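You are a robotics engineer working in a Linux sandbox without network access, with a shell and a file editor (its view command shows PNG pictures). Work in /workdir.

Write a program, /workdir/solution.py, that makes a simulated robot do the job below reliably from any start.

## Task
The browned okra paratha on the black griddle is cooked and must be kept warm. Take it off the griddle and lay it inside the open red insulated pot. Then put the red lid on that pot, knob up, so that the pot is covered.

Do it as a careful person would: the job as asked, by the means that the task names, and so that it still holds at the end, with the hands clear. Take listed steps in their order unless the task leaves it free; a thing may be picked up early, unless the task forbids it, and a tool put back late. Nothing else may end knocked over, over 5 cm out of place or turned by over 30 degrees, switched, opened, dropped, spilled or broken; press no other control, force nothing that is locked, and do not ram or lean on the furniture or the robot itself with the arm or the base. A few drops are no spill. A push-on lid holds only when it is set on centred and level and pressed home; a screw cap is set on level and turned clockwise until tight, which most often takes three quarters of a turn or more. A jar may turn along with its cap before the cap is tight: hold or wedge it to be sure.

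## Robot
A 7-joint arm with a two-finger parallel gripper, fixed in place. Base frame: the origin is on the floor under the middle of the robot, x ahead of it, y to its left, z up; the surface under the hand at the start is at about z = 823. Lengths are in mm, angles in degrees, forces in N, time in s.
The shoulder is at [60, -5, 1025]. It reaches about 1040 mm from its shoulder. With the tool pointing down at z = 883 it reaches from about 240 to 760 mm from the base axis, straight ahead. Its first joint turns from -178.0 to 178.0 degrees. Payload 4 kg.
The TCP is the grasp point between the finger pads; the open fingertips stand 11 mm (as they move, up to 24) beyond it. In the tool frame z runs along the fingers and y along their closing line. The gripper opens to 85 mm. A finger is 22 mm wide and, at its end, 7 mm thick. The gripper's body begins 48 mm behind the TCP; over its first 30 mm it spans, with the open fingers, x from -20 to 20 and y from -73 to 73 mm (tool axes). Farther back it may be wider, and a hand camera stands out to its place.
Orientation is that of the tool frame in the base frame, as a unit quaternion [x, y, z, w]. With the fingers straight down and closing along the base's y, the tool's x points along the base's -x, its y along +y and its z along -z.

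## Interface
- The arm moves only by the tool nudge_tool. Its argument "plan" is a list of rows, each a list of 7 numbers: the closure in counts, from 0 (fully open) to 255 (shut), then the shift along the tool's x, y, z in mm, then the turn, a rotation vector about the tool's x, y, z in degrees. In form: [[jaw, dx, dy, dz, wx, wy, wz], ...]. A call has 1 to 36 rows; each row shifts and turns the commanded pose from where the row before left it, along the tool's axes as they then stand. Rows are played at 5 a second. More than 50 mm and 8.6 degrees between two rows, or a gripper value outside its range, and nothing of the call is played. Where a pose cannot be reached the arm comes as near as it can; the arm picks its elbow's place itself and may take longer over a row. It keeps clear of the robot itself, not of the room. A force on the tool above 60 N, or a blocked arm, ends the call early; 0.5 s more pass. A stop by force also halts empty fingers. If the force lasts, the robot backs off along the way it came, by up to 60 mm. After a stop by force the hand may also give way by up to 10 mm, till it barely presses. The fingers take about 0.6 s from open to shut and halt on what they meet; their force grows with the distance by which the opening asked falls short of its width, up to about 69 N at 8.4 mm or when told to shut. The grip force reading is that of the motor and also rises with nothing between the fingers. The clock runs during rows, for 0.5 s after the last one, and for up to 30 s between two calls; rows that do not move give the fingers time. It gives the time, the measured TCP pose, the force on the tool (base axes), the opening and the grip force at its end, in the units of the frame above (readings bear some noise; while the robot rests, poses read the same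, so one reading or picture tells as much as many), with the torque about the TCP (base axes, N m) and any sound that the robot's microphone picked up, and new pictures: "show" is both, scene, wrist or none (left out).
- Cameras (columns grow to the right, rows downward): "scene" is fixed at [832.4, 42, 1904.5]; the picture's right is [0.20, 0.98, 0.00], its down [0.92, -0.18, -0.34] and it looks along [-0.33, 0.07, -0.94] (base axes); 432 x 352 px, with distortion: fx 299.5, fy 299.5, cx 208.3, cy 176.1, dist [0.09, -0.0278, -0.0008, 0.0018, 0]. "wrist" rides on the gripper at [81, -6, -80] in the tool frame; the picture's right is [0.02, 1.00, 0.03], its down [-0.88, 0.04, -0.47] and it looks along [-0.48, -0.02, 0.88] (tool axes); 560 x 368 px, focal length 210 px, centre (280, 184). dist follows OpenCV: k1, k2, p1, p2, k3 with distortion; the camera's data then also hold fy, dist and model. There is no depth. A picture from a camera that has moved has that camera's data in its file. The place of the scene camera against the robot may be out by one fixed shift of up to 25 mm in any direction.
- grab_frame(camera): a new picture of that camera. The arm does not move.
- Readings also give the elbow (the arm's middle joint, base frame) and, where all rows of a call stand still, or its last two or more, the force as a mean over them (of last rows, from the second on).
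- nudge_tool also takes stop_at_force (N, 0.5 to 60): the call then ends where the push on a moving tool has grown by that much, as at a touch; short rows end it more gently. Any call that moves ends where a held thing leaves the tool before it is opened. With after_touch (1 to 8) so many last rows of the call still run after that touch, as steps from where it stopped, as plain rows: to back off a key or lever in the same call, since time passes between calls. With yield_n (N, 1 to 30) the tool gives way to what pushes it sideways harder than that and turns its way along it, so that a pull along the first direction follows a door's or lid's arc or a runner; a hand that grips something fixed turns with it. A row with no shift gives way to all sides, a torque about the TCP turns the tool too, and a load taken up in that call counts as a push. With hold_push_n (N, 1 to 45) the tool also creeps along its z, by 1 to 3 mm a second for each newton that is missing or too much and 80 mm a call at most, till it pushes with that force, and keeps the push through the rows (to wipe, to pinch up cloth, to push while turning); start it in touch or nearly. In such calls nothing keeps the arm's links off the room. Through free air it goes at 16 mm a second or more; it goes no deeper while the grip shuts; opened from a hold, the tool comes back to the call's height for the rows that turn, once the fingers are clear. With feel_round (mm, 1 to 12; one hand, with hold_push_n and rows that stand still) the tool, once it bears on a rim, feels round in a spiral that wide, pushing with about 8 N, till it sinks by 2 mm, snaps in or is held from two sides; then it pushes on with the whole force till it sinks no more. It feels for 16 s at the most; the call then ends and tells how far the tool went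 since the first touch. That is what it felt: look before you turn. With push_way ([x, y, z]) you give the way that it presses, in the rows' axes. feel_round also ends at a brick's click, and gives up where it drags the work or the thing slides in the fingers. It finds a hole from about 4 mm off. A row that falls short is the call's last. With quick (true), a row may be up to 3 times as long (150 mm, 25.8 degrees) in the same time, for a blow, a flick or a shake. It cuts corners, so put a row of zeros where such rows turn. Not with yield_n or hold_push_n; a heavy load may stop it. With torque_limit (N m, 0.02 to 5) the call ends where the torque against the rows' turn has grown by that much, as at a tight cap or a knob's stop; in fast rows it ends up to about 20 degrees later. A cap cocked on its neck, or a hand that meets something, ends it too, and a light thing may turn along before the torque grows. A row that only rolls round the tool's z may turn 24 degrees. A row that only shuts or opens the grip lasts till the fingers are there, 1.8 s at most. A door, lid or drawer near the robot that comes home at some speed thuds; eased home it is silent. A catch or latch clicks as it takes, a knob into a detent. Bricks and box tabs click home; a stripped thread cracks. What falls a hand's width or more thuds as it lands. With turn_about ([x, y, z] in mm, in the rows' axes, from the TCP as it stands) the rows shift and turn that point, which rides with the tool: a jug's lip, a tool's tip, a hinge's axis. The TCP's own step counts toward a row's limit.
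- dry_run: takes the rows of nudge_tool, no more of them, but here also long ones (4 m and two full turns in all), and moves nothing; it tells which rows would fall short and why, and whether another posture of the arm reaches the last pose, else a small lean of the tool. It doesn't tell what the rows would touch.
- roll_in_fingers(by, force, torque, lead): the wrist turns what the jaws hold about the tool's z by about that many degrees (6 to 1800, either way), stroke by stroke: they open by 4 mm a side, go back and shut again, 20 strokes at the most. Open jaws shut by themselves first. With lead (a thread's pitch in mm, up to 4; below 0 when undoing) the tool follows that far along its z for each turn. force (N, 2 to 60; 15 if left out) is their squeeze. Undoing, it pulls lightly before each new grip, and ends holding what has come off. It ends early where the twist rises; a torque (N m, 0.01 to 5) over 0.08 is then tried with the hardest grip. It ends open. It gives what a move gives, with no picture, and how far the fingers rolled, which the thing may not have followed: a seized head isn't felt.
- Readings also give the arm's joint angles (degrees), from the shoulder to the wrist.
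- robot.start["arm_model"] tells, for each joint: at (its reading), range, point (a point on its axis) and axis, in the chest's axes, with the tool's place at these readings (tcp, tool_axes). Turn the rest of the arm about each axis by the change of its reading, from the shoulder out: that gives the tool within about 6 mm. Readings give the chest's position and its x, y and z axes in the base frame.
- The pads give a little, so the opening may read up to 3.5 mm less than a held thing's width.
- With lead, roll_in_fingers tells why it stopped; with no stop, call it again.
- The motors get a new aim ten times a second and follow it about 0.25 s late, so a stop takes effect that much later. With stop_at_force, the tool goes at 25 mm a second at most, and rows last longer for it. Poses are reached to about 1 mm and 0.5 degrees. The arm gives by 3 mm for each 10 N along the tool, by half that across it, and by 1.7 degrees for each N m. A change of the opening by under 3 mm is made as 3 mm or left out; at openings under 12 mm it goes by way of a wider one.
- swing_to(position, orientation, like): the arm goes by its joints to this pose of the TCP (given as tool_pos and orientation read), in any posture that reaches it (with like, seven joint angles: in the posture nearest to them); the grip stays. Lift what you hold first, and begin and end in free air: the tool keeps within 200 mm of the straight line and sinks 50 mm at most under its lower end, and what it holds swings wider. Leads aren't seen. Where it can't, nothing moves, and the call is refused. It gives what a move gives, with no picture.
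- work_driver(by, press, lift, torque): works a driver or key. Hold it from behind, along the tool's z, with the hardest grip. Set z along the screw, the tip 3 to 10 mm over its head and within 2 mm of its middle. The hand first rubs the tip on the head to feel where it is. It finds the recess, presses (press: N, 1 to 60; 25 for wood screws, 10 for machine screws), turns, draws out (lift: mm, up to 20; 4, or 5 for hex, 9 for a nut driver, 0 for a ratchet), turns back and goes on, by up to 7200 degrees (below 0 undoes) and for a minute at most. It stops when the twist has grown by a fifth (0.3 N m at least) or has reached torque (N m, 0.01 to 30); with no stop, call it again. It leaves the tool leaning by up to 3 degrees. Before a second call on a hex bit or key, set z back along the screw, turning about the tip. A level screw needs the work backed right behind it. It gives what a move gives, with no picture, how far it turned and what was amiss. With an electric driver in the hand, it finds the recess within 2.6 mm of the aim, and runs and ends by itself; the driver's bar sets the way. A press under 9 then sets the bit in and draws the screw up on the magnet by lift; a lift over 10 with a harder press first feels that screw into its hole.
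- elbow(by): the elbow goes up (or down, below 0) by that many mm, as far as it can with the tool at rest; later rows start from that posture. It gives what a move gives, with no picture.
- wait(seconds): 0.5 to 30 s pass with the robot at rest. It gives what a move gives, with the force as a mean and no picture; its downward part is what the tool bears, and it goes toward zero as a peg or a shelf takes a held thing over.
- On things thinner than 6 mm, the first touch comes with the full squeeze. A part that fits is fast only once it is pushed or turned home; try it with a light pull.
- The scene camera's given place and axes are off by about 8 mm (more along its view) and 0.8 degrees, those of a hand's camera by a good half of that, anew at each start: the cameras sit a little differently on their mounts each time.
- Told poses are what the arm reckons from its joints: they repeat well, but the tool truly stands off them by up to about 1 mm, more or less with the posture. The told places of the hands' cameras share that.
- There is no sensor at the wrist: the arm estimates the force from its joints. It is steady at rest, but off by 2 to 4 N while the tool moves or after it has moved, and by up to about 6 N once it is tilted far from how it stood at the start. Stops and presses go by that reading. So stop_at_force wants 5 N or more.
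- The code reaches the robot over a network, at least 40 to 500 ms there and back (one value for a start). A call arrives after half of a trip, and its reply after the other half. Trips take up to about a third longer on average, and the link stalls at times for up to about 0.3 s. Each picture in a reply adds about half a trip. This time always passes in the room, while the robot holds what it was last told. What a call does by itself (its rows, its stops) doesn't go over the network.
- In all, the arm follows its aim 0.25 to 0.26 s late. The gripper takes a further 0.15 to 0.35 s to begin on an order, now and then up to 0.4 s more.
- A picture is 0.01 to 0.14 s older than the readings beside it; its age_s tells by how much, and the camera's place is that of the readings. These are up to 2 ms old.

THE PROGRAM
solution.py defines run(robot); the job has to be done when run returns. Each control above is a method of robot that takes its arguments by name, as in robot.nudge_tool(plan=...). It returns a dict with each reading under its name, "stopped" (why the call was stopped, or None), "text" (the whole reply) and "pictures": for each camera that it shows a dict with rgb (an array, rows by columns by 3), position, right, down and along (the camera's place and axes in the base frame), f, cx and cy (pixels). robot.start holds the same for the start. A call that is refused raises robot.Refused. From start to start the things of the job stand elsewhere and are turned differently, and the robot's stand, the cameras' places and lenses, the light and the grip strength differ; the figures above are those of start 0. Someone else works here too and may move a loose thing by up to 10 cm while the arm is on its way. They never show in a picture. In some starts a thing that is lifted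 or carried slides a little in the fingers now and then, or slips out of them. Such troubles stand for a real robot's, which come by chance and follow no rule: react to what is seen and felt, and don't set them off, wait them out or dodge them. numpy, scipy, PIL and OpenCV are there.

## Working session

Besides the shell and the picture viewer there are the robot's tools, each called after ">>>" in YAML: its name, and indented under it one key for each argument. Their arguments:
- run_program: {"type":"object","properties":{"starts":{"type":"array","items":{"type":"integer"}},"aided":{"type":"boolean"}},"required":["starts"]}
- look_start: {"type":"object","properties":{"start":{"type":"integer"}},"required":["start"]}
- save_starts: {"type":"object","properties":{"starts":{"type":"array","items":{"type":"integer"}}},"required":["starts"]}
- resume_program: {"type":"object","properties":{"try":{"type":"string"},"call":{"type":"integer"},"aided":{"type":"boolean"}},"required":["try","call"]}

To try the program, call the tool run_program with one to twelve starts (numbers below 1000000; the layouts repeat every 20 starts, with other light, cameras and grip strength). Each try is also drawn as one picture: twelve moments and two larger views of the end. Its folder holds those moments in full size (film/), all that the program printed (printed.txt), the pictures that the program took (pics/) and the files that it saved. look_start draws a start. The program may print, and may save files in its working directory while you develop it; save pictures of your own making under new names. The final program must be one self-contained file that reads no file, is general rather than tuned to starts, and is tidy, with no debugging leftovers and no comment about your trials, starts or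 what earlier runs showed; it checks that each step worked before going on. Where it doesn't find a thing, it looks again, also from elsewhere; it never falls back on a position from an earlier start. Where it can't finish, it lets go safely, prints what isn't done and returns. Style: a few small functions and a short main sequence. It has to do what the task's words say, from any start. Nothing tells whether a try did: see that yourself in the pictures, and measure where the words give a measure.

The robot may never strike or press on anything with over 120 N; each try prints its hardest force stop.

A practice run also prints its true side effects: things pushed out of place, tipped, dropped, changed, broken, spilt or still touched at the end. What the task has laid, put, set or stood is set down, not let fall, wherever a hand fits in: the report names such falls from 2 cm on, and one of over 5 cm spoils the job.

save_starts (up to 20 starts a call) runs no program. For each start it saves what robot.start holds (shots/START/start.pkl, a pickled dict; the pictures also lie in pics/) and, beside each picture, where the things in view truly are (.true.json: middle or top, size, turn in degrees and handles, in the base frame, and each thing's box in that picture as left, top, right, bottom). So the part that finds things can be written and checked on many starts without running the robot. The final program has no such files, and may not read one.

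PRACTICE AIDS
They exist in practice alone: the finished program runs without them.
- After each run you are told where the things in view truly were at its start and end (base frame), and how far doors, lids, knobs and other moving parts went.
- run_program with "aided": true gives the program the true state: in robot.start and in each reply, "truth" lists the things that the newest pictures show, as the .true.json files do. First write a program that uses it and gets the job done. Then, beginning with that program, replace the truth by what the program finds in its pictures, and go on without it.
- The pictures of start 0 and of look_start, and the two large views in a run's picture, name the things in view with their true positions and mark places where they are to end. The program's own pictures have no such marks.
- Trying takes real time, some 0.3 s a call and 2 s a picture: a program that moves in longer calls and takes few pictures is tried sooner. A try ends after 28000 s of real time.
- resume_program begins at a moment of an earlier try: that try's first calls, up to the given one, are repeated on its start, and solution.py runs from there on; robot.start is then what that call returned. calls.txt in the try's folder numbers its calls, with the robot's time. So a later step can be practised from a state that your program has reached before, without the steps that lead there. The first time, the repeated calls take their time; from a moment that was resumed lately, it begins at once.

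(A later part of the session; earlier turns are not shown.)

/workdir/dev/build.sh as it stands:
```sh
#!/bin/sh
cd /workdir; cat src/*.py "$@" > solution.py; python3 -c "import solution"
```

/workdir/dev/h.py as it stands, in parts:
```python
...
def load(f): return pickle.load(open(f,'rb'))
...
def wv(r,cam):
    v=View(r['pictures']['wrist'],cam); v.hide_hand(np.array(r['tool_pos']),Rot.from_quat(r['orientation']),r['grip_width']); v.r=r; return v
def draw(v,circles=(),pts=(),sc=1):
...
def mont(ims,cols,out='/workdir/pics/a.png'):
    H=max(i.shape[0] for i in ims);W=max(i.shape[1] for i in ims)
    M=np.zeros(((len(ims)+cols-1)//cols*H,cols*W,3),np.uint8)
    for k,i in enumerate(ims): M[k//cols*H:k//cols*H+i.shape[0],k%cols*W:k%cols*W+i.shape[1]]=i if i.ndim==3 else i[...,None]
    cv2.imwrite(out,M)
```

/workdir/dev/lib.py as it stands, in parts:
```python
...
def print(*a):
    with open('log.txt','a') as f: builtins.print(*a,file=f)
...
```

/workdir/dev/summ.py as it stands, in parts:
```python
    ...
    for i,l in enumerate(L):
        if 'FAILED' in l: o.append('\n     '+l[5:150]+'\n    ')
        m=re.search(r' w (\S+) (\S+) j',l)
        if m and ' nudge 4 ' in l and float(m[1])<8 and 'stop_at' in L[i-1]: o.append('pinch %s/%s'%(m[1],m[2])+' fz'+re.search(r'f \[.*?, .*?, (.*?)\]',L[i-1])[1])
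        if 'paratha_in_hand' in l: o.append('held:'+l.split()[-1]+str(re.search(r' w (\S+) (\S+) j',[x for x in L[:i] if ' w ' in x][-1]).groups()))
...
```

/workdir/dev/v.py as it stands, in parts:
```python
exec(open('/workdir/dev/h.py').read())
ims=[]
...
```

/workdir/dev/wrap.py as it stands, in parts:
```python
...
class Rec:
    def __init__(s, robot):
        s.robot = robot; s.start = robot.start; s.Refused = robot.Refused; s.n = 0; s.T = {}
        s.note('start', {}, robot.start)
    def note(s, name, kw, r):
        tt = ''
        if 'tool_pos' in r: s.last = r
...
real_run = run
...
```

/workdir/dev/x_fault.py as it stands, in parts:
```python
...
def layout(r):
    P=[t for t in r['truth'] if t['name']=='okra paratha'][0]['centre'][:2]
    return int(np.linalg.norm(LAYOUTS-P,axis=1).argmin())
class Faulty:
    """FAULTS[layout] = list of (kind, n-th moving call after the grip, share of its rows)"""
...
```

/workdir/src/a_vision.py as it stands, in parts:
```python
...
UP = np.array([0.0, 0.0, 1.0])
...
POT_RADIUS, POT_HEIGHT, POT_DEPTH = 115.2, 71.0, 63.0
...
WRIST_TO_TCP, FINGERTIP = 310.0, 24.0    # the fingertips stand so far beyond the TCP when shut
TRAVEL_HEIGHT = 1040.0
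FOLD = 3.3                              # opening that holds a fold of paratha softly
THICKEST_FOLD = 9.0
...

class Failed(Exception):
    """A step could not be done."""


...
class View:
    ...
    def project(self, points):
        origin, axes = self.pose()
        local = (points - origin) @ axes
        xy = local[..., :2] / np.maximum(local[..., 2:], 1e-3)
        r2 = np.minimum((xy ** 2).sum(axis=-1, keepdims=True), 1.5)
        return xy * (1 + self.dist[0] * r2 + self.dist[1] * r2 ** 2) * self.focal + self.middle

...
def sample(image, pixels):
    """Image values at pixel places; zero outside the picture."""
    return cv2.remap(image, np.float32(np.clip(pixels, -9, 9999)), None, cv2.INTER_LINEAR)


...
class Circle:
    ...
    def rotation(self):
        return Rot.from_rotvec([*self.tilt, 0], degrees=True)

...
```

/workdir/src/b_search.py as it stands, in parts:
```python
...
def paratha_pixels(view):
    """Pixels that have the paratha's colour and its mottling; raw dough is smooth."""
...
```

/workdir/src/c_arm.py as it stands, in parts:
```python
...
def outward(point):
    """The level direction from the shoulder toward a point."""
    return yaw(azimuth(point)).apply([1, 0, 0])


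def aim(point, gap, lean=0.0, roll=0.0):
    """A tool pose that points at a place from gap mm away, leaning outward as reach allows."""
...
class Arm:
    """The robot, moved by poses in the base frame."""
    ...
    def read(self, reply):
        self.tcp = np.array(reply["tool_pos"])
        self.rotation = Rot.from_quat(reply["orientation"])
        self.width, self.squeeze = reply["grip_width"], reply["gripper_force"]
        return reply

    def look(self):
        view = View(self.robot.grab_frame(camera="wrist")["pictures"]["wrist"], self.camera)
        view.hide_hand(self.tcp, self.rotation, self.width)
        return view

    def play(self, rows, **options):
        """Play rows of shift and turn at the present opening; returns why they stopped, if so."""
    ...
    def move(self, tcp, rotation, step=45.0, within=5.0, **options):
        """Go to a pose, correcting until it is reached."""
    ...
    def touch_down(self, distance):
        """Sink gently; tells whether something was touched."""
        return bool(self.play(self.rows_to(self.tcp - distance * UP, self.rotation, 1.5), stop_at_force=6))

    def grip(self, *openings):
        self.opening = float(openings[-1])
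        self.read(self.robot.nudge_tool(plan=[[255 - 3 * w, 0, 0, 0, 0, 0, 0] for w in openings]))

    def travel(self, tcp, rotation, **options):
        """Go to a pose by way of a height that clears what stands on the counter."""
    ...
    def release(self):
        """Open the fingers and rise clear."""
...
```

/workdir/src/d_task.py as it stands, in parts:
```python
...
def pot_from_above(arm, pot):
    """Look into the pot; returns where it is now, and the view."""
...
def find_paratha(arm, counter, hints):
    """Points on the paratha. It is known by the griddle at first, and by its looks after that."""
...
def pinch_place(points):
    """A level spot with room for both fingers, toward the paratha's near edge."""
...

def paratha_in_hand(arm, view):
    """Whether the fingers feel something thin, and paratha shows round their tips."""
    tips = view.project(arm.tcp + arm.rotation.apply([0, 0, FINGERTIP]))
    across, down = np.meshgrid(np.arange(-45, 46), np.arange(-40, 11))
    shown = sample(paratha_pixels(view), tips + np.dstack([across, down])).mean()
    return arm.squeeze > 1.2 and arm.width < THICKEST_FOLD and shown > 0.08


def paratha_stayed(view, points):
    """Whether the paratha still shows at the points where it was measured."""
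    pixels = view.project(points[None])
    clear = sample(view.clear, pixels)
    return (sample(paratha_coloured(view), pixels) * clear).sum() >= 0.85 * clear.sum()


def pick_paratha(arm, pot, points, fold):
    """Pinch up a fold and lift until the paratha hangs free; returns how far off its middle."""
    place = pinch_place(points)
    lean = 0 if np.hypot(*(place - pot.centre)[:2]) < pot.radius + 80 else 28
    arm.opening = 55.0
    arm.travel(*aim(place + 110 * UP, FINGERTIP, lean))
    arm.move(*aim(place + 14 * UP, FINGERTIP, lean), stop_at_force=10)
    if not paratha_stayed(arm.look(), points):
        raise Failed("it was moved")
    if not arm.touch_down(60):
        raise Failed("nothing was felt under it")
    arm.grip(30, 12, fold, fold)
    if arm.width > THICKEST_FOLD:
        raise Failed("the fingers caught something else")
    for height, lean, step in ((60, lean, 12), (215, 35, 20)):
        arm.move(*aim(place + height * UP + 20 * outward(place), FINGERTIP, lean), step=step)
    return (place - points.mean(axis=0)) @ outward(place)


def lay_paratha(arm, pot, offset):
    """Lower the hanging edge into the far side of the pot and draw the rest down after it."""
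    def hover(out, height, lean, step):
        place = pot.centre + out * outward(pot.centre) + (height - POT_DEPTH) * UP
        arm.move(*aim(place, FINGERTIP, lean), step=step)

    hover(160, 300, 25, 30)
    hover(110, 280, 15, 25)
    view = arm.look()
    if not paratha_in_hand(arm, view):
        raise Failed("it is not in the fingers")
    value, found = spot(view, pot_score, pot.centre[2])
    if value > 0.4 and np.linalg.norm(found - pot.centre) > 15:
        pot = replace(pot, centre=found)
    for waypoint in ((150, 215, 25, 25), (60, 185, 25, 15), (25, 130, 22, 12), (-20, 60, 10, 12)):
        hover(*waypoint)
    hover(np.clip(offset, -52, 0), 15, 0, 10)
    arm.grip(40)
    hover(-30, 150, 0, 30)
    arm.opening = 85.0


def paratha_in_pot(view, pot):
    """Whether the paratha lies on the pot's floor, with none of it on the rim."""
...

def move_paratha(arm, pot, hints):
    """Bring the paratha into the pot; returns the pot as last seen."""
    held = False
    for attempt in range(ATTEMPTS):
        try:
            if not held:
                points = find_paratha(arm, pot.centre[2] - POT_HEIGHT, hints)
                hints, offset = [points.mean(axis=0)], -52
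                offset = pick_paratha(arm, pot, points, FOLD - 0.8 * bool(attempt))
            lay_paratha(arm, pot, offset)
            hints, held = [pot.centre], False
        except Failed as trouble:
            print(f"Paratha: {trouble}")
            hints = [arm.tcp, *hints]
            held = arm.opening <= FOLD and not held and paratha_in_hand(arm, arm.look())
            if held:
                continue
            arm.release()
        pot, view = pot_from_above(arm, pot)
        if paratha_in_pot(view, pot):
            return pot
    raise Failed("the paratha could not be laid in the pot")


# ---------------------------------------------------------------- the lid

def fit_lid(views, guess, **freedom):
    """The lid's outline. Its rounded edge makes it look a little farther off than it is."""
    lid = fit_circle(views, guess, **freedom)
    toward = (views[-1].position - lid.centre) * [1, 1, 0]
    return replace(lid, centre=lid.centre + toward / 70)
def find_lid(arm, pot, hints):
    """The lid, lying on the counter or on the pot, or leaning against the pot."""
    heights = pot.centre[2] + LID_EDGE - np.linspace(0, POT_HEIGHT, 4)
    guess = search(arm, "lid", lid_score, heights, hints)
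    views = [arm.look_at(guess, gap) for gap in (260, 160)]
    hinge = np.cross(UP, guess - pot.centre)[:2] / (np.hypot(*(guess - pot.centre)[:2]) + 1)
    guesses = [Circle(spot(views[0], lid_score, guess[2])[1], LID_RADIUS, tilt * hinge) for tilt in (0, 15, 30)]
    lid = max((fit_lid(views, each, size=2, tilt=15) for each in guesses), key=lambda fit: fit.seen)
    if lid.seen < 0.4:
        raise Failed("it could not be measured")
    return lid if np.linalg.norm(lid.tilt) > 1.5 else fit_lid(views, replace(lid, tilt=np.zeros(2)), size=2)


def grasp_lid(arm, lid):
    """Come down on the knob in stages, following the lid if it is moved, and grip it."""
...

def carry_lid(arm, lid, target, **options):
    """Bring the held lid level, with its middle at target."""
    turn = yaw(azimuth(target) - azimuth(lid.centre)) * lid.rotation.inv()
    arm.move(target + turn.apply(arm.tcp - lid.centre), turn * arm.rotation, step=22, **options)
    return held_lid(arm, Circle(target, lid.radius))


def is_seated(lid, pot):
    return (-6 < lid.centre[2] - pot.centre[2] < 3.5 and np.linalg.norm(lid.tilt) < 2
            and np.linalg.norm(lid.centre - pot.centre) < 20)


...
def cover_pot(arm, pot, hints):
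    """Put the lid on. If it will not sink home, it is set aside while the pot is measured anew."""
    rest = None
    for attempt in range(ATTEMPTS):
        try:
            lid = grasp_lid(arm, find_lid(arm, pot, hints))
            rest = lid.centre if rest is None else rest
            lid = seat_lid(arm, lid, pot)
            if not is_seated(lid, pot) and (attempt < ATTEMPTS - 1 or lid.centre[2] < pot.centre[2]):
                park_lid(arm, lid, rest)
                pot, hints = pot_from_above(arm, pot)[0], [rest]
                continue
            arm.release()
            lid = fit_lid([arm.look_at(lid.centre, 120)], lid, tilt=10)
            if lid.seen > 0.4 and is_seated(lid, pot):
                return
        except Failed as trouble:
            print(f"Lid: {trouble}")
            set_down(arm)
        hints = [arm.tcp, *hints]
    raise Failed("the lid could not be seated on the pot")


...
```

```bash
cd /workdir && grep nudge runs/020_start141/log.txt | sed 's/ j \[[^]]*\]//' | cut -c1-120; cat > dev/v2.py <<'E'
exec(open('/workdir/dev/h.py').read())
ims=[]
for f in sorted(glob.glob(f'/workdir/runs/{sys.argv[1]}*/r*.pkl')):
    r=load(f)
    if 'wrist' not in r['pictures']: continue
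    im=r['pictures']['wrist']['rgb'][90:290,160:400,::-1].copy(); im=cv2.resize(im,None,fx=1.5,fy=1.5,interpolation=cv2.INTER_CUBIC); cv2.putText(im,f[-7:-4]+' w%.1f %.1fN'%(r['grip_width'],r['gripper_force']),(3,14),0,.5,(0,255,255)); ims.append(im)
mont(ims,int(sys.argv[2]))
E
python3 dev/v2.py 020 5
```

```text
1 nudge 36 {'stop_at_force': 6} t 41.2 p [852.4, 136.5, 970.4] f [-0.1, 0.1, 2.3] w 55.1 0.6 stopped in row 17: the forc
3 nudge 1  t 42.7 p [851.9, 136.7, 972.4] f [-0.9, -0.3, 4.2] w 38.9 0.6  
5 nudge 1  t 44.2 p [852.1, 136.7, 973.6] f [-0.7, -0.3, 4.7] w 25.9 1.3  
7 nudge 1  t 45.5 p [852.3, 136.5, 973.9] f [-1.3, 0.6, 5.5] w 16.6 1.5  
9 nudge 1  t 46.8 p [851.8, 136.9, 974.1] f [-0.3, 0.5, 4.6] w 8.6 2.0  
11 nudge 1  t 47.9 p [852.3, 136.8, 975.2] f [-1.2, 1.0, 6.4] w 1.4 0.2  
13 nudge 2  t 49.6 p [851.6, 136.5, 984.8] f [-1.0, -0.2, -1.0] w 3.2 0.1  
14 nudge 1  t 50.3 p [852.9, 136.9, 990.1] f [-1.2, 0.1, -0.6] w 3.2 0.1  
16 nudge 3  t 51.8 p [852.5, 136.5, 1020.0] f [-0.4, -0.4, -1.9] w 3.2 0.1  
```

View /workdir/pics/a.png

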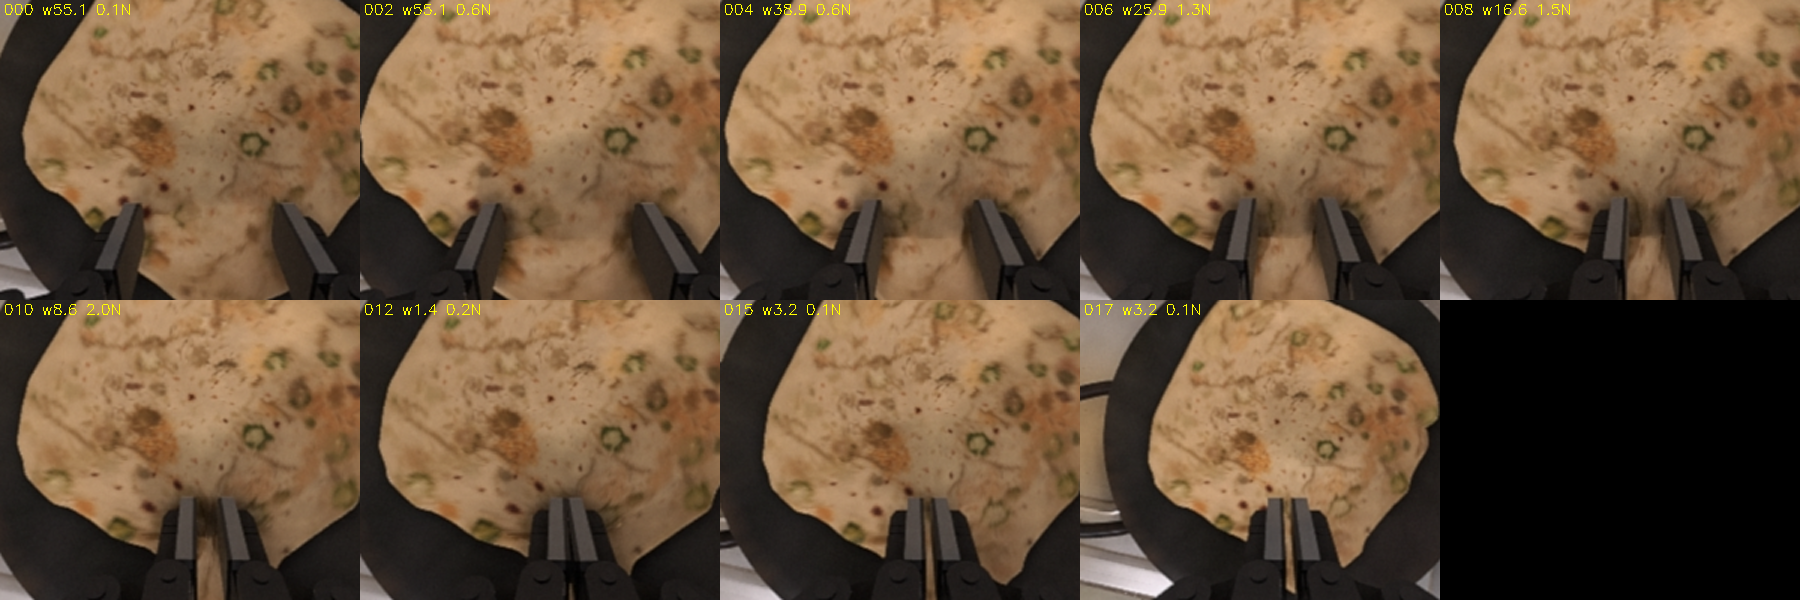

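```bash
cd /workdir && cat > dev/x_b.py <<'E'
def trial(rec):
    arm=Arm(rec); p,R=arm.tcp,arm.rotation
    arm.grip(75)
    arm.touch_down(60); arm.look()
    arm.grip(50,30); arm.look(); arm.grip(12,3,3); arm.look()
    arm.move(arm.tcp+40*UP,arm.rotation,step=10); arm.look(); print(arm.width,arm.squeeze)
    arm.move(*aim(np.array([500,-300,1300.]),0,70),step=25); print(arm.width,arm.squeeze)
E
dev/build.sh dev/wrap.py dev/x_b.py
```

```text
(no output)
```

>>> resume_program:
  try: "019_start141"
  call: 24
  aided: true

```text
start 141: the program ran to its end; ended at 58 s after 11 calls; force stops 0; side effects: paratha is still touched; picture: runs/021_start141/film.png
truly, at the start (base frame, mm): okra paratha middle [916.0, 148.0, 951.0]; casserole top [301.0, -13.0, 826.0], turned -91.0 degrees; casserole lid middle [334.0, 386.0, 837.0], turned 82.0 degrees; insulated bread casserole middle [301.0, -13.0, 854.0], turned -91.0 degrees; steel turner middle [518.0, 319.0, 826.0], turned -87.0 degrees
truly, at the end (base frame, mm): okra paratha middle [532.0, -309.0, 1210.0]; casserole top [301.0, -13.0, 826.0], turned -91.0 degrees; casserole lid middle [334.0, 386.0, 837.0], turned 82.0 degrees; insulated bread casserole middle [301.0, -13.0, 854.0], turned -91.0 degrees
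truly, parts that move: right burner knob turns from 0 (shut) to 170 (open) degrees: 0 at the start, 0 to 0 on the way, 0 at the end; left burner knob turns from 0 (shut) to 170 (open) degrees: 0 at the start, 0 to 0 on the way, 0 at the end
2.5 7.7
2.5 8.2
```

```bash
cd /workdir && python3 dev/v2.py 021 5; grep nudge runs/011_start0/log.txt | sed 's/ j \[[^]]*\]//' | cut -c1-110 | sed -n '5,26p'
```

```text
grep: runs/011_start0/log.txt: No such file or directory
```

View /workdir/pics/a.png

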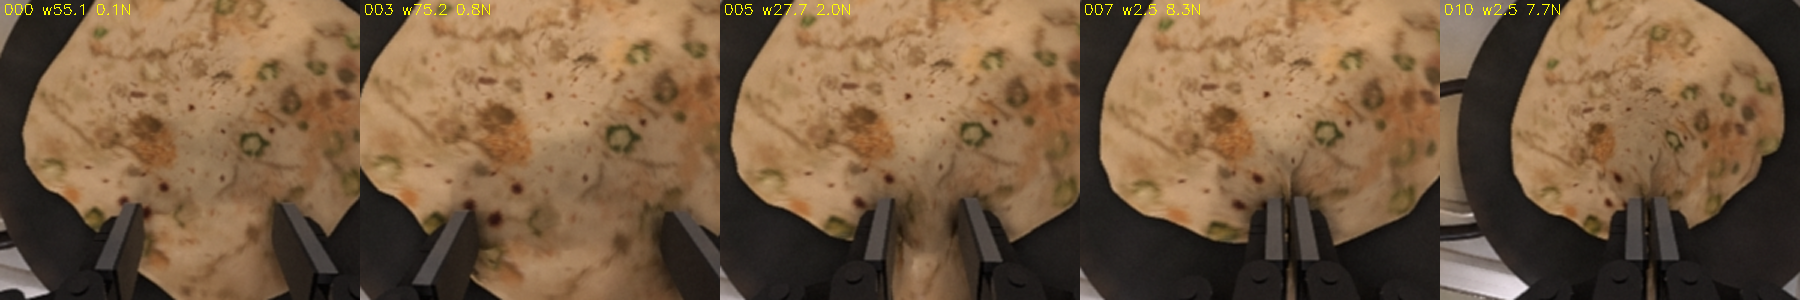

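```bash
cd /workdir; ls runs/011_start0 runs/011_start0/pics | head -40 | tr '\n' ' '; cut -c1-130 runs/011_start0/printed.txt | head -32; ls -t dev/t*.py | head -3; grep -l 'hover\|lay' dev/t*.py
```

```text
runs/011_start0: calls.txt film film.png pics printed.txt r00_start.pkl r01_close.pkl r02_lift.pkl r03_lift.pkl r04_go.pkl r05_go.pkl r06_a.pkl r07_b.pkl r08_c.pkl r09_d.pkl r10_e.pkl r11_up.pkl solution.py  runs/011_start0/pics: 007_wrist.json 007_wrist.png 008_wrist.json 008_wrist.png 009_wrist.json 009_wrist.png 011_wrist.json 011_wrist.png 012_wrist.json 012_wrist.png 014_wrist.json 014_wrist.png 015_wrist.json 015_wrist.png 016_wrist.json 016_wrist.png 018_wrist.json 018_wrist.png 019_wrist.json start t 18.7 p [848.8, 159.4, 976.3] f [0.1, 1.8, 0.1] m [-0.22, 0.0, -0.06] w 55.1 0.3 j [11.7, 54.9, 1.1, 38.4, -1.0, 58.5, 0.5]
close t 22.1 p [849.8, 158.2, 980.3] f [-0.8, 1.0, 4.4] m [-0.23, -0.16, -0.14] w 2.9 1.7 j [11.5, 54.8, 1.0, 37.9, -1.0, 58.8, 0.
{'name': 'okra paratha', 'centre': [911.0, 171.0, 956.0], 'corners': [[1001.0, 222.0, 957.0], [862.0, 250.0, 957.0], [827.0, 122.0
lift t 24.7 p [863.4, 162.0, 1034.7] f [0.0, 0.3, -1.6] m [-0.07, -0.07, 0.1] w 2.0 0.0 j [11.5, 51.7, 0.9, 37.5, -1.1, 56.4, 0.6]
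    err [-1.1  0.8 -5.6] 0.65
{'name': 'okra paratha', 'centre': [914.0, 174.0, 971.0], 'corners': [[998.0, 225.0, 959.0], [861.0, 244.0, 961.0], [847.0, 127.0,
lift t 27.4 p [843.8, 157.7, 1198.7] f [0.8, 2.1, -2.7] m [-0.19, 0.05, -0.07] w 2.3 1.8 j [11.4, 40.8, 0.7, 35.6, -1.0, 58.6, 0.5
    err [ 0.  -0.3 -1. ] 0.23
{'name': 'okra paratha', 'centre': [858.0, 168.0, 1093.0], 'corners': [[883.0, 225.0, 1017.0], [820.0, 215.0, 1098.0], [813.0, 121
go t 31.4 p [488.5, 108.0, 1153.1] f [-0.8, 1.4, -3.3] m [0.09, -0.11, -0.03] w 2.3 0.2 j [12.1, -0.5, -2.1, 92.9, 0.5, 62.4, -0.7
    err [-0.7  1.5  0.3] 0.53
{'name': 'okra paratha', 'centre': [482.0, 114.0, 1045.0], 'corners': [[494.0, 76.0, 1127.0], [468.0, 172.0, 977.0], [429.0, 142.0
go t 33.4 p [387.9, 80.6, 1125.1] f [-0.7, -0.3, -1.3] m [0.08, 0.01, 0.06] w 2.3 0.3 j [11.4, -3.9, -1.8, 96.5, -0.4, 77.6, 0.8] 
    err [-0.3 -0.8  0.5] 0.18
{'name': 'okra paratha', 'centre': [367.0, 82.0, 1019.0], 'corners': [[388.0, 49.0, 1102.0], [348.0, 137.0, 950.0], [316.0, 107.0,
a t 35.6 p [382.6, 80.1, 1042.8] f [0.6, 0.8, -0.4] m [-0.1, 0.2, 0.06] w 2.3 0.1 j [10.8, -12.4, -2.0, 123.2, -1.4, 44.6, 2.2]   
    err [0.2 0.1 0. ] 0.54
{'name': 'okra paratha', 'centre': [392.0, 90.0, 936.0], 'corners': [[425.0, 86.0, 869.0], [390.0, 151.0, 870.0], [335.0, 111.0, 9
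b t 37.5 p [363.7, 75.5, 1002.7] f [-0.4, -0.6, -1.4] m [0.07, 0.1, 0.11] w 2.3 0.6 j [10.7, -12.8, -2.0, 131.8, -1.8, 35.9, 2.1] 
    err [ 0.7  0.3 -0.1] 0.29
{'name': 'okra paratha', 'centre': [378.0, 85.0, 906.0], 'corners': [[422.0, 90.0, 853.0], [389.0, 151.0, 853.0], [321.0, 104.0, 9
c t 39.7 p [335.7, 68.9, 952.8] f [-0.5, 0.6, -0.3] m [0.09, 0.01, 0.22] w 2.3 0.6 j [10.5, -9.4, -2.6, 138.2, -1.4, 30.8, 1.7]   
    err [-0.   0.5 -0.8] 0.45
{'name': 'okra paratha', 'centre': [355.0, 74.0, 870.0], 'corners': [[416.0, 58.0, 845.0], [396.0, 140.0, 833.0], [283.0, 99.0, 86
d t 41.9 p [306.1, 60.8, 910.3] f [0.4, 1.0, -0.4] m [-0.06, 0.13, 0.13] w 2.3 0.4 j [10.3, -0.4, -3.0, 137.1, -0.3, 35.7, 0.7]   
    err [-0.4 -0.4  0.5] 0.26
{'name': 'okra paratha', 'centre': [339.0, 70.0, 849.0], 'corners': [[404.0, 37.0, 840.0], [403.0, 137.0, 833.0], [277.0, 124.0, 8
e t 43.9 p [284.1, 55.0, 869.5] f [-0.2, -1.7, 0.3] m [0.25, -0.06, 0.15] w 2.3 0.1 j [10.8, 8.1, -3.2, 138.5, 1.1, 33.5, -0.8]   
    err [ 0.6 -0.5 -0.5] 0.32
{'name': 'okra paratha', 'centre': [330.0, 72.0, 837.0], 'corners': [[419.0, 120.0, 833.0], [278.0, 143.0, 834.0], [248.0, 33.0, 8
open t 45.4 p [284.3, 55.1, 869.5] f [0.0, -1.5, 0.1] m [0.28, -0.01, 0.14] w 35.1 0.0 j [10.7, 8.1, -3.2, 138.6, 1.0, 33.5, -0.7]
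up t 47.6 p [333.0, 68.8, 1055.5] f [1.6, -0.3, -0.9] m [0.0, 0.16, -0.03] w 35.1 0.1 j [10.5, -3.2, -3.2, 107.9, -0.1, 75.0, 0.4]
dev/t11.py
dev/t10.py
dev/t9.py
```

View /workdir/runs/011_start0/film.png

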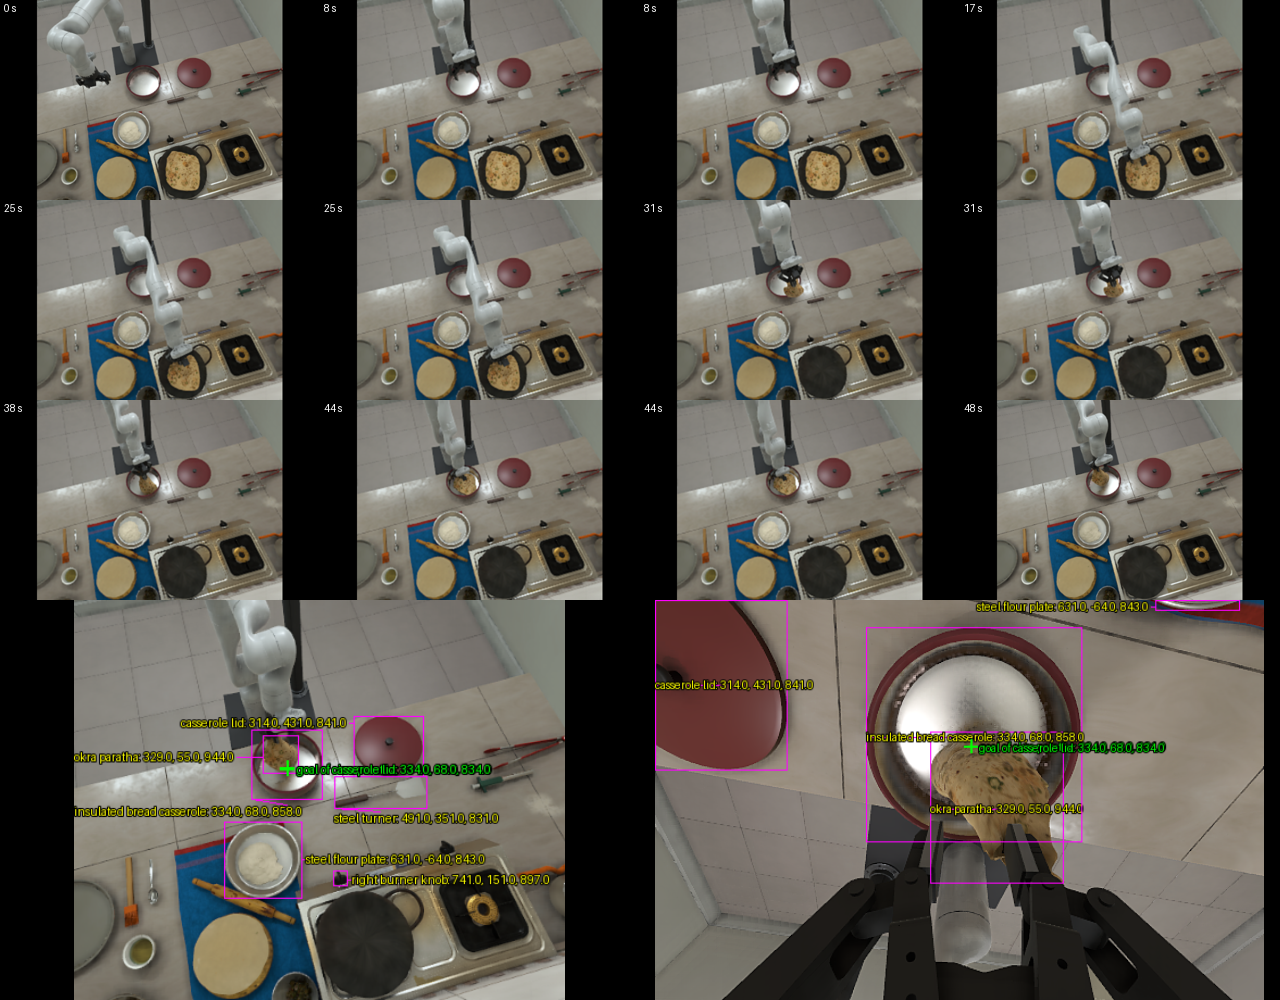

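```bash
cd /workdir && tail -6 runs/011_start0/calls.txt; cat > dev/x_b.py <<'E'
def trial(rec):
    arm=Arm(rec); arm.opening=40.; p,R=arm.tcp,arm.rotation
    def st(n):
        arm.look(); t=rec.T['okra paratha']; print(n,arm.tcp,t['centre'],t.get('top_z')); return t['top_z']<875
    mid=np.array([320,65,880.])
    arm.move(mid+50*UP,R,step=15); st('up')
    arm.grip(85); st('wide')
    arm.move(mid+25*UP,R,step=15)
    for amp in (25,50):
        print(arm.play([[0,0,-amp,0,0,0],[0,0,0,0,0,0],[0,0,amp,0,0,0],[0,0,0,0,0,0]]*3,quick=True))
        arm.move(mid+50*UP,R,step=15)
        if st('shake'): return
        arm.move(mid+25*UP,R,step=15)
    arm.grip(30)
    arm.play([[0,0,0,0,0,24]]*2+[[0,0,0,0,0,-24]]*4+[[0,0,0,0,0,24]]*2)
    arm.move(mid+50*UP,R,step=15)
    if st('roll'): return
    arm.touch_down(90); arm.grip(70); arm.move(mid+50*UP,R,step=15)
    if st('touchopen'): return
E
dev/build.sh dev/wrap.py dev/x_b.py
```

```text
12 37.5 s nudge_tool
13 39.7 s nudge_tool
14 41.9 s nudge_tool
15 43.9 s nudge_tool
16 45.4 s nudge_tool
17 47.6 s nudge_tool
```

>>> resume_program:
  try: "011_start0"
  call: 23
  aided: true

```text
refused: call: 1 to 17 in that try
```

>>> resume_program:
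  try: "011_start0"
  call: 16
  aided: true

```text
start 0: the program ran to its end; ended at 46 s after 0 calls; force stops 0; side effects: paratha is still touched; picture: runs/022_start0/film.png
truly, at the start (base frame, mm): okra paratha middle [911.0, 172.0, 955.0]; casserole top [334.0, 68.0, 831.0], turned 9.0 degrees; casserole lid middle [314.0, 431.0, 841.0], turned -72.0 degrees; insulated bread casserole middle [334.0, 68.0, 858.0], turned 9.0 degrees; steel flour plate middle [631.0, -64.0, 843.0], turned -86.0 degrees; wooden rolling pin middle [740.0, -141.0, 843.0], turned -123.0 degrees; teaspoon middle [621.0, -407.0, 830.0], turned 3.0 degrees
truly, at the end (base frame, mm): okra paratha middle [328.0, 66.0, 836.0]; casserole top [334.0, 68.0, 831.0], turned 9.0 degrees; casserole lid middle [314.0, 431.0, 841.0], turned -72.0 degrees; insulated bread casserole middle [334.0, 68.0, 858.0], turned 9.0 degrees; steel turner middle [491.0, 351.0, 831.0], turned -88.0 degrees; steel flour plate middle [631.0, -64.0, 843.0], turned -86.0 degrees
truly, parts that move: right burner knob turns from 0 (shut) to 170 (open) degrees: 0 at the start, 0 to 0 on the way, 0 at the end; left burner knob turns from 0 (shut) to 170 (open) degrees: 0 at the start, 0 to 0 on the way, 0 at the end
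CRASH KeyError('wrist')
```

```bash
cd /workdir && python3 - <<'E'
p='dev/wrap.py'; s=open(p).read()
s=s.replace("""        s.note('start', {}, robot.start)
""","""        s.note('start', {}, robot.start)
        if 'wrist' not in s.start['pictures']: s.start = {**s.start, 'pictures': s.grab_frame(camera='wrist')['pictures']}
""")
open(p,'w').write(s)
E
dev/build.sh dev/wrap.py dev/x_b.py
```

```text
(no output)
```

>>> resume_program:
  try: "011_start0"
  call: 16
  aided: true

```text
start 0: the program ran to its end; ended at 87 s after 23 calls; force stops 0; side effects: paratha is still touched; picture: runs/023_start0/film.png
truly, at the start (base frame, mm): okra paratha middle [911.0, 172.0, 955.0]; casserole top [334.0, 68.0, 831.0], turned 9.0 degrees; casserole lid middle [314.0, 431.0, 841.0], turned -72.0 degrees; insulated bread casserole middle [334.0, 68.0, 858.0], turned 9.0 degrees; steel flour plate middle [631.0, -64.0, 843.0], turned -86.0 degrees; wooden rolling pin middle [740.0, -141.0, 843.0], turned -123.0 degrees; teaspoon middle [621.0, -407.0, 830.0], turned 3.0 degrees
truly, at the end (base frame, mm): okra paratha middle [339.0, 47.0, 862.0]; casserole top [334.0, 68.0, 831.0], turned 9.0 degrees; casserole lid middle [314.0, 431.0, 841.0], turned -72.0 degrees; insulated bread casserole middle [334.0, 68.0, 858.0], turned 9.0 degrees; steel turner middle [491.0, 351.0, 831.0], turned -88.0 degrees; steel flour plate middle [631.0, -64.0, 843.0], turned -86.0 degrees; right burner knob middle [741.0, 151.0, 897.0], turned to 0.0 degrees (shut 0.0, open 170.0)
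truly, parts that move: right burner knob turns from 0 (shut) to 170 (open) degrees: 0 at the start, 0 to 0 on the way, 0 at the end
up [319.5  65.6 930.5] [340.0, 64.0, 856.0] 927.0
wide [319.3  65.5 930.7] [342.0, 47.0, 862.0] 938.0
None
shake [319.8  65.2 930.9] [343.0, 46.0, 862.0] 937.0
None
shake [320.3  65.  930. ] [338.0, 41.0, 861.0] 936.0
roll [320.4  65.3 931.1] [334.0, 53.0, 856.0] 929.0
touchopen [319.2  65.6 930.7] [339.0, 47.0, 862.0] 936.0
```

```bash
cd /workdir && grep -n -i -B2 -A6 'stop_at_force' runs/010_start0/solution.py | tail -24 | cut -c1-170; grep -n "close" runs/011_start0/solution.py | cut -c1-200; cat > dev/x_b.py <<'E'
def trial(rec):
    arm=Arm(rec); arm.opening=40.; p,R=arm.tcp,arm.rotation
    mid=np.array([320,65,880.])
    def st(n):
        arm.grip(40); arm.move(mid+60*UP,R,step=15)
        arm.look(); t=rec.T['okra paratha']; print(n,arm.tcp,t['centre'],t.get('top_z')); return t['top_z']<885
    st('up')
    arm.grip(0,0)
    if st('shut'): return
    arm.move(mid,R,step=15); arm.touch_down(50)
    arm.play([[5,0,0,0,0,0]]*6+[[-5,0,0,0,0,0]]*12,hold_push_n=4)
    if st('dragx'): return
    arm.move(mid,R,step=15); arm.touch_down(50)
    arm.play([[0,5,0,0,0,0]]*6+[[0,-5,0,0,0,0]]*12,hold_push_n=4)
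    if st('dragy'): return
    arm.play([[0,0,-140,0,0,0],[0,0,140,0,0,0],[0,0,0,0,0,0]]*3,quick=True)
    if st('bigshake'): return
E
dev/build.sh dev/wrap.py dev/x_b.py
```

```text
53-    a.go(a.p+UP*10,step=5)
54-    a.go(pot+UP*118,step=5)
55:    a.go(pot+UP*90,step=1,stop_at_force=12,tag='set',show='wrist');st()
56-    r=a.grip(a.jaw,8,hold_push_n=25,tag='push',show='wrist');st()
57-    r=a.grip(a.jaw,8,hold_push_n=20,feel_round=4,tag='feel',show='wrist');st();print(r['text'])
58-    a.go(a.p+UP*12,step=5)
59-    pot[:2]=a.T['insulated bread casserole']['centre'][:2]
60-    a.go(pot+UP*112,ori(30,0),step=5)
61-    for k in range(4):
50:    a.take(robot.nudge_tool(plan=[[cnt(55),*d,0,0,0],[a.jaw,0,0,0,0,0,0],[a.jaw,0,0,0,0,0,0]],show='wrist'),'close')
```

>>> resume_program:
  try: "011_start0"
  call: 16
  aided: true

```text
start 0: the program ran to its end; ended at 55 s after 8 calls; force stops 0; side effects: none; picture: runs/024_start0/film.png
truly, at the start (base frame, mm): okra paratha middle [911.0, 172.0, 955.0]; casserole top [334.0, 68.0, 831.0], turned 9.0 degrees; casserole lid middle [314.0, 431.0, 841.0], turned -72.0 degrees; insulated bread casserole middle [334.0, 68.0, 858.0], turned 9.0 degrees; steel flour plate middle [631.0, -64.0, 843.0], turned -86.0 degrees; wooden rolling pin middle [740.0, -141.0, 843.0], turned -123.0 degrees; teaspoon middle [621.0, -407.0, 830.0], turned 3.0 degrees
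truly, at the end (base frame, mm): okra paratha middle [333.0, 55.0, 834.0]; casserole top [334.0, 68.0, 831.0], turned 9.0 degrees; casserole lid middle [314.0, 431.0, 841.0], turned -72.0 degrees; insulated bread casserole middle [334.0, 68.0, 858.0], turned 9.0 degrees; steel turner middle [491.0, 351.0, 831.0], turned -88.0 degrees; steel flour plate middle [631.0, -64.0, 843.0], turned -86.0 degrees; right burner knob middle [741.0, 151.0, 897.0], turned to 0.0 degrees (shut 0.0, open 170.0)
truly, parts that move: right burner knob turns from 0 (shut) to 170 (open) degrees: 0 at the start, 0 to 0 on the way, 0 at the end
up [319.5  65.3 940.5] [341.0, 63.0, 861.0] 937.0
shut [319.7  65.3 939.4] [333.0, 55.0, 834.0] 846.0
```

```bash
cd /workdir && python3 - <<'E'
def sub(p,a,b):
    s=open(p).read(); assert s.count(a)==1,(p,a); open(p,'w').write(s.replace(a,b))
def cut(p,a,b,new):
    s=open(p).read(); i=s.index(a); j=s.index(b,i); open(p,'w').write(s[:i]+new+s[j:])
p='src/a_vision.py'
cut(p,'FOLD = 3.3','\n\nclass Failed','''FOLD, THICKEST_FOLD = 3.0, 9.0          # an opening that holds a fold of paratha softly; its limit
ATTEMPTS = 8
''')
p='src/d_task.py'
cut(p,'def paratha_in_hand','def paratha_stayed','''def paratha_in_hand(arm, view):
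    """Whether something thin is felt between the fingers, or paratha shows round their tips."""
    tips = view.project(arm.tcp + arm.rotation.apply([0, 0, FINGERTIP]))
    across, down = np.meshgrid(np.arange(-45, 46), np.arange(-40, 11))
    shown = sample(paratha_pixels(view), tips + np.dstack([across, down])).mean()
    return arm.width < THICKEST_FOLD and (arm.squeeze > 2 or shown > 0.08)


''')
cut(p,'def pick_paratha','def lay_paratha','''def pick_paratha(arm, pot, points, place, spread):
    """Gather spread mm of the paratha into a fold, and lift until it hangs free."""
    lean = 0 if np.hypot(*(place - pot.centre)[:2]) < pot.radius + 80 else 28
    arm.opening = spread
    arm.travel(*aim(place + 110 * UP, FINGERTIP, lean))
    arm.move(*aim(place + 14 * UP, FINGERTIP, lean), stop_at_force=10)
    if not paratha_stayed(arm.look(), points):
        raise Failed("it was moved")
    if not arm.touch_down(60):
        raise Failed("nothing was felt under it")
    arm.grip(50, 30, 12, FOLD, FOLD)
    if arm.width > THICKEST_FOLD:
        raise Failed("the fingers caught something else")
    for height, lean, step in ((60, lean, 12), (215, 35, 20)):
        arm.move(*aim(place + height * UP + 20 * outward(place), FINGERTIP, lean), step=step)


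''')
sub(p,'def lay_paratha(arm, pot, offset):','def lay_paratha(arm, pot, offset, clings):')
sub(p,'''    arm.grip(40)
    hover(-30''','''    if clings or arm.squeeze < 1:
        arm.grip(0, 0)      # the other finger strips off what clings to one fingertip
    arm.grip(40)
    hover(-30''')
cut(p,'def move_paratha','# ---------------------------------------------------------------- the lid','''def move_paratha(arm, pot, hints):
    """Bring the paratha into the pot; returns the pot as last seen."""
    clings = False
    for spread in np.resize([70.0, 80.0, 55.0], ATTEMPTS):
        try:
            if not clings:
                points = find_paratha(arm, pot.centre[2] - POT_HEIGHT, hints)
                middle, place = points.mean(axis=0), pinch_place(points)
                hints = [middle]
                pick_paratha(arm, pot, points, place, float(spread))
            lay_paratha(arm, pot, (place - middle) @ outward(place), clings)
        except Failed as trouble:
            print(f"Paratha: {trouble}")
            hints = [arm.tcp, *hints]
            clings = not clings and paratha_in_hand(arm, arm.look())
            if clings:
                continue
            arm.release()
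        else:
            hints = [pot.centre, *hints]
        pot, view = pot_from_above(arm, pot)
        if paratha_in_pot(view, pot):
            return pot
        arm.grip(FOLD)
        clings = not clings and paratha_in_hand(arm, arm.look())
        arm.opening = FOLD if clings else 85.0
    raise Failed("the paratha could not be laid in the pot")


''')
sub(p,'np.linalg.norm(lid.tilt) > 1.5 else','np.linalg.norm(lid.tilt) > 2 else')
sub(p,'def carry_lid(arm, lid, target, **options):','def carry_lid(arm, lid, target):')
sub(p,'step=22, **options)','step=22)')
sub(p,'''            lid = grasp_lid(arm, find_lid(arm, pot, hints))
''','''            lid = find_lid(arm, pot, hints)
            if is_seated(lid, pot):
                return
            lid = grasp_lid(arm, lid)
''')
s=open('dev/summ.py').read().replace("' nudge 4 '","' nudge 5 '").replace("l[5:150]","l[5:85]"); open('dev/summ.py','w').write(s)
E
cat > dev/x_a.py <<'E'
FAULTS={14:[('lid',2,1.)],16:[('par',4,1.),('lid',2,.75)],18:[('par',6,1.),('lid',2,.3)],19:[('par',3,.4),('lid',2,.8)]}
SHIFT={2:([60,50],[-40,-30]),3:([-20,-90],[20,90]),4:([0,30],[8,8]),6:([80,-20],[-15,15])}
def trial(rec):
    global move_paratha, cover_pot
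    mp,cp=move_paratha,cover_pot; a,b=SHIFT.get(layout(rec.start),([0,0],[0,0]))
    move_paratha=lambda arm,pot,h: mp(arm,replace(pot,centre=pot.centre+[*a,0]),h)
    cover_pot=lambda arm,pot,h: cp(arm,replace(pot,centre=pot.centre+[*b,0]),h)
    real_run(Faulty(rec))
E
dev/build.sh dev/wrap.py dev/x_fault.py dev/x_a.py
```

```text
(no output)
```

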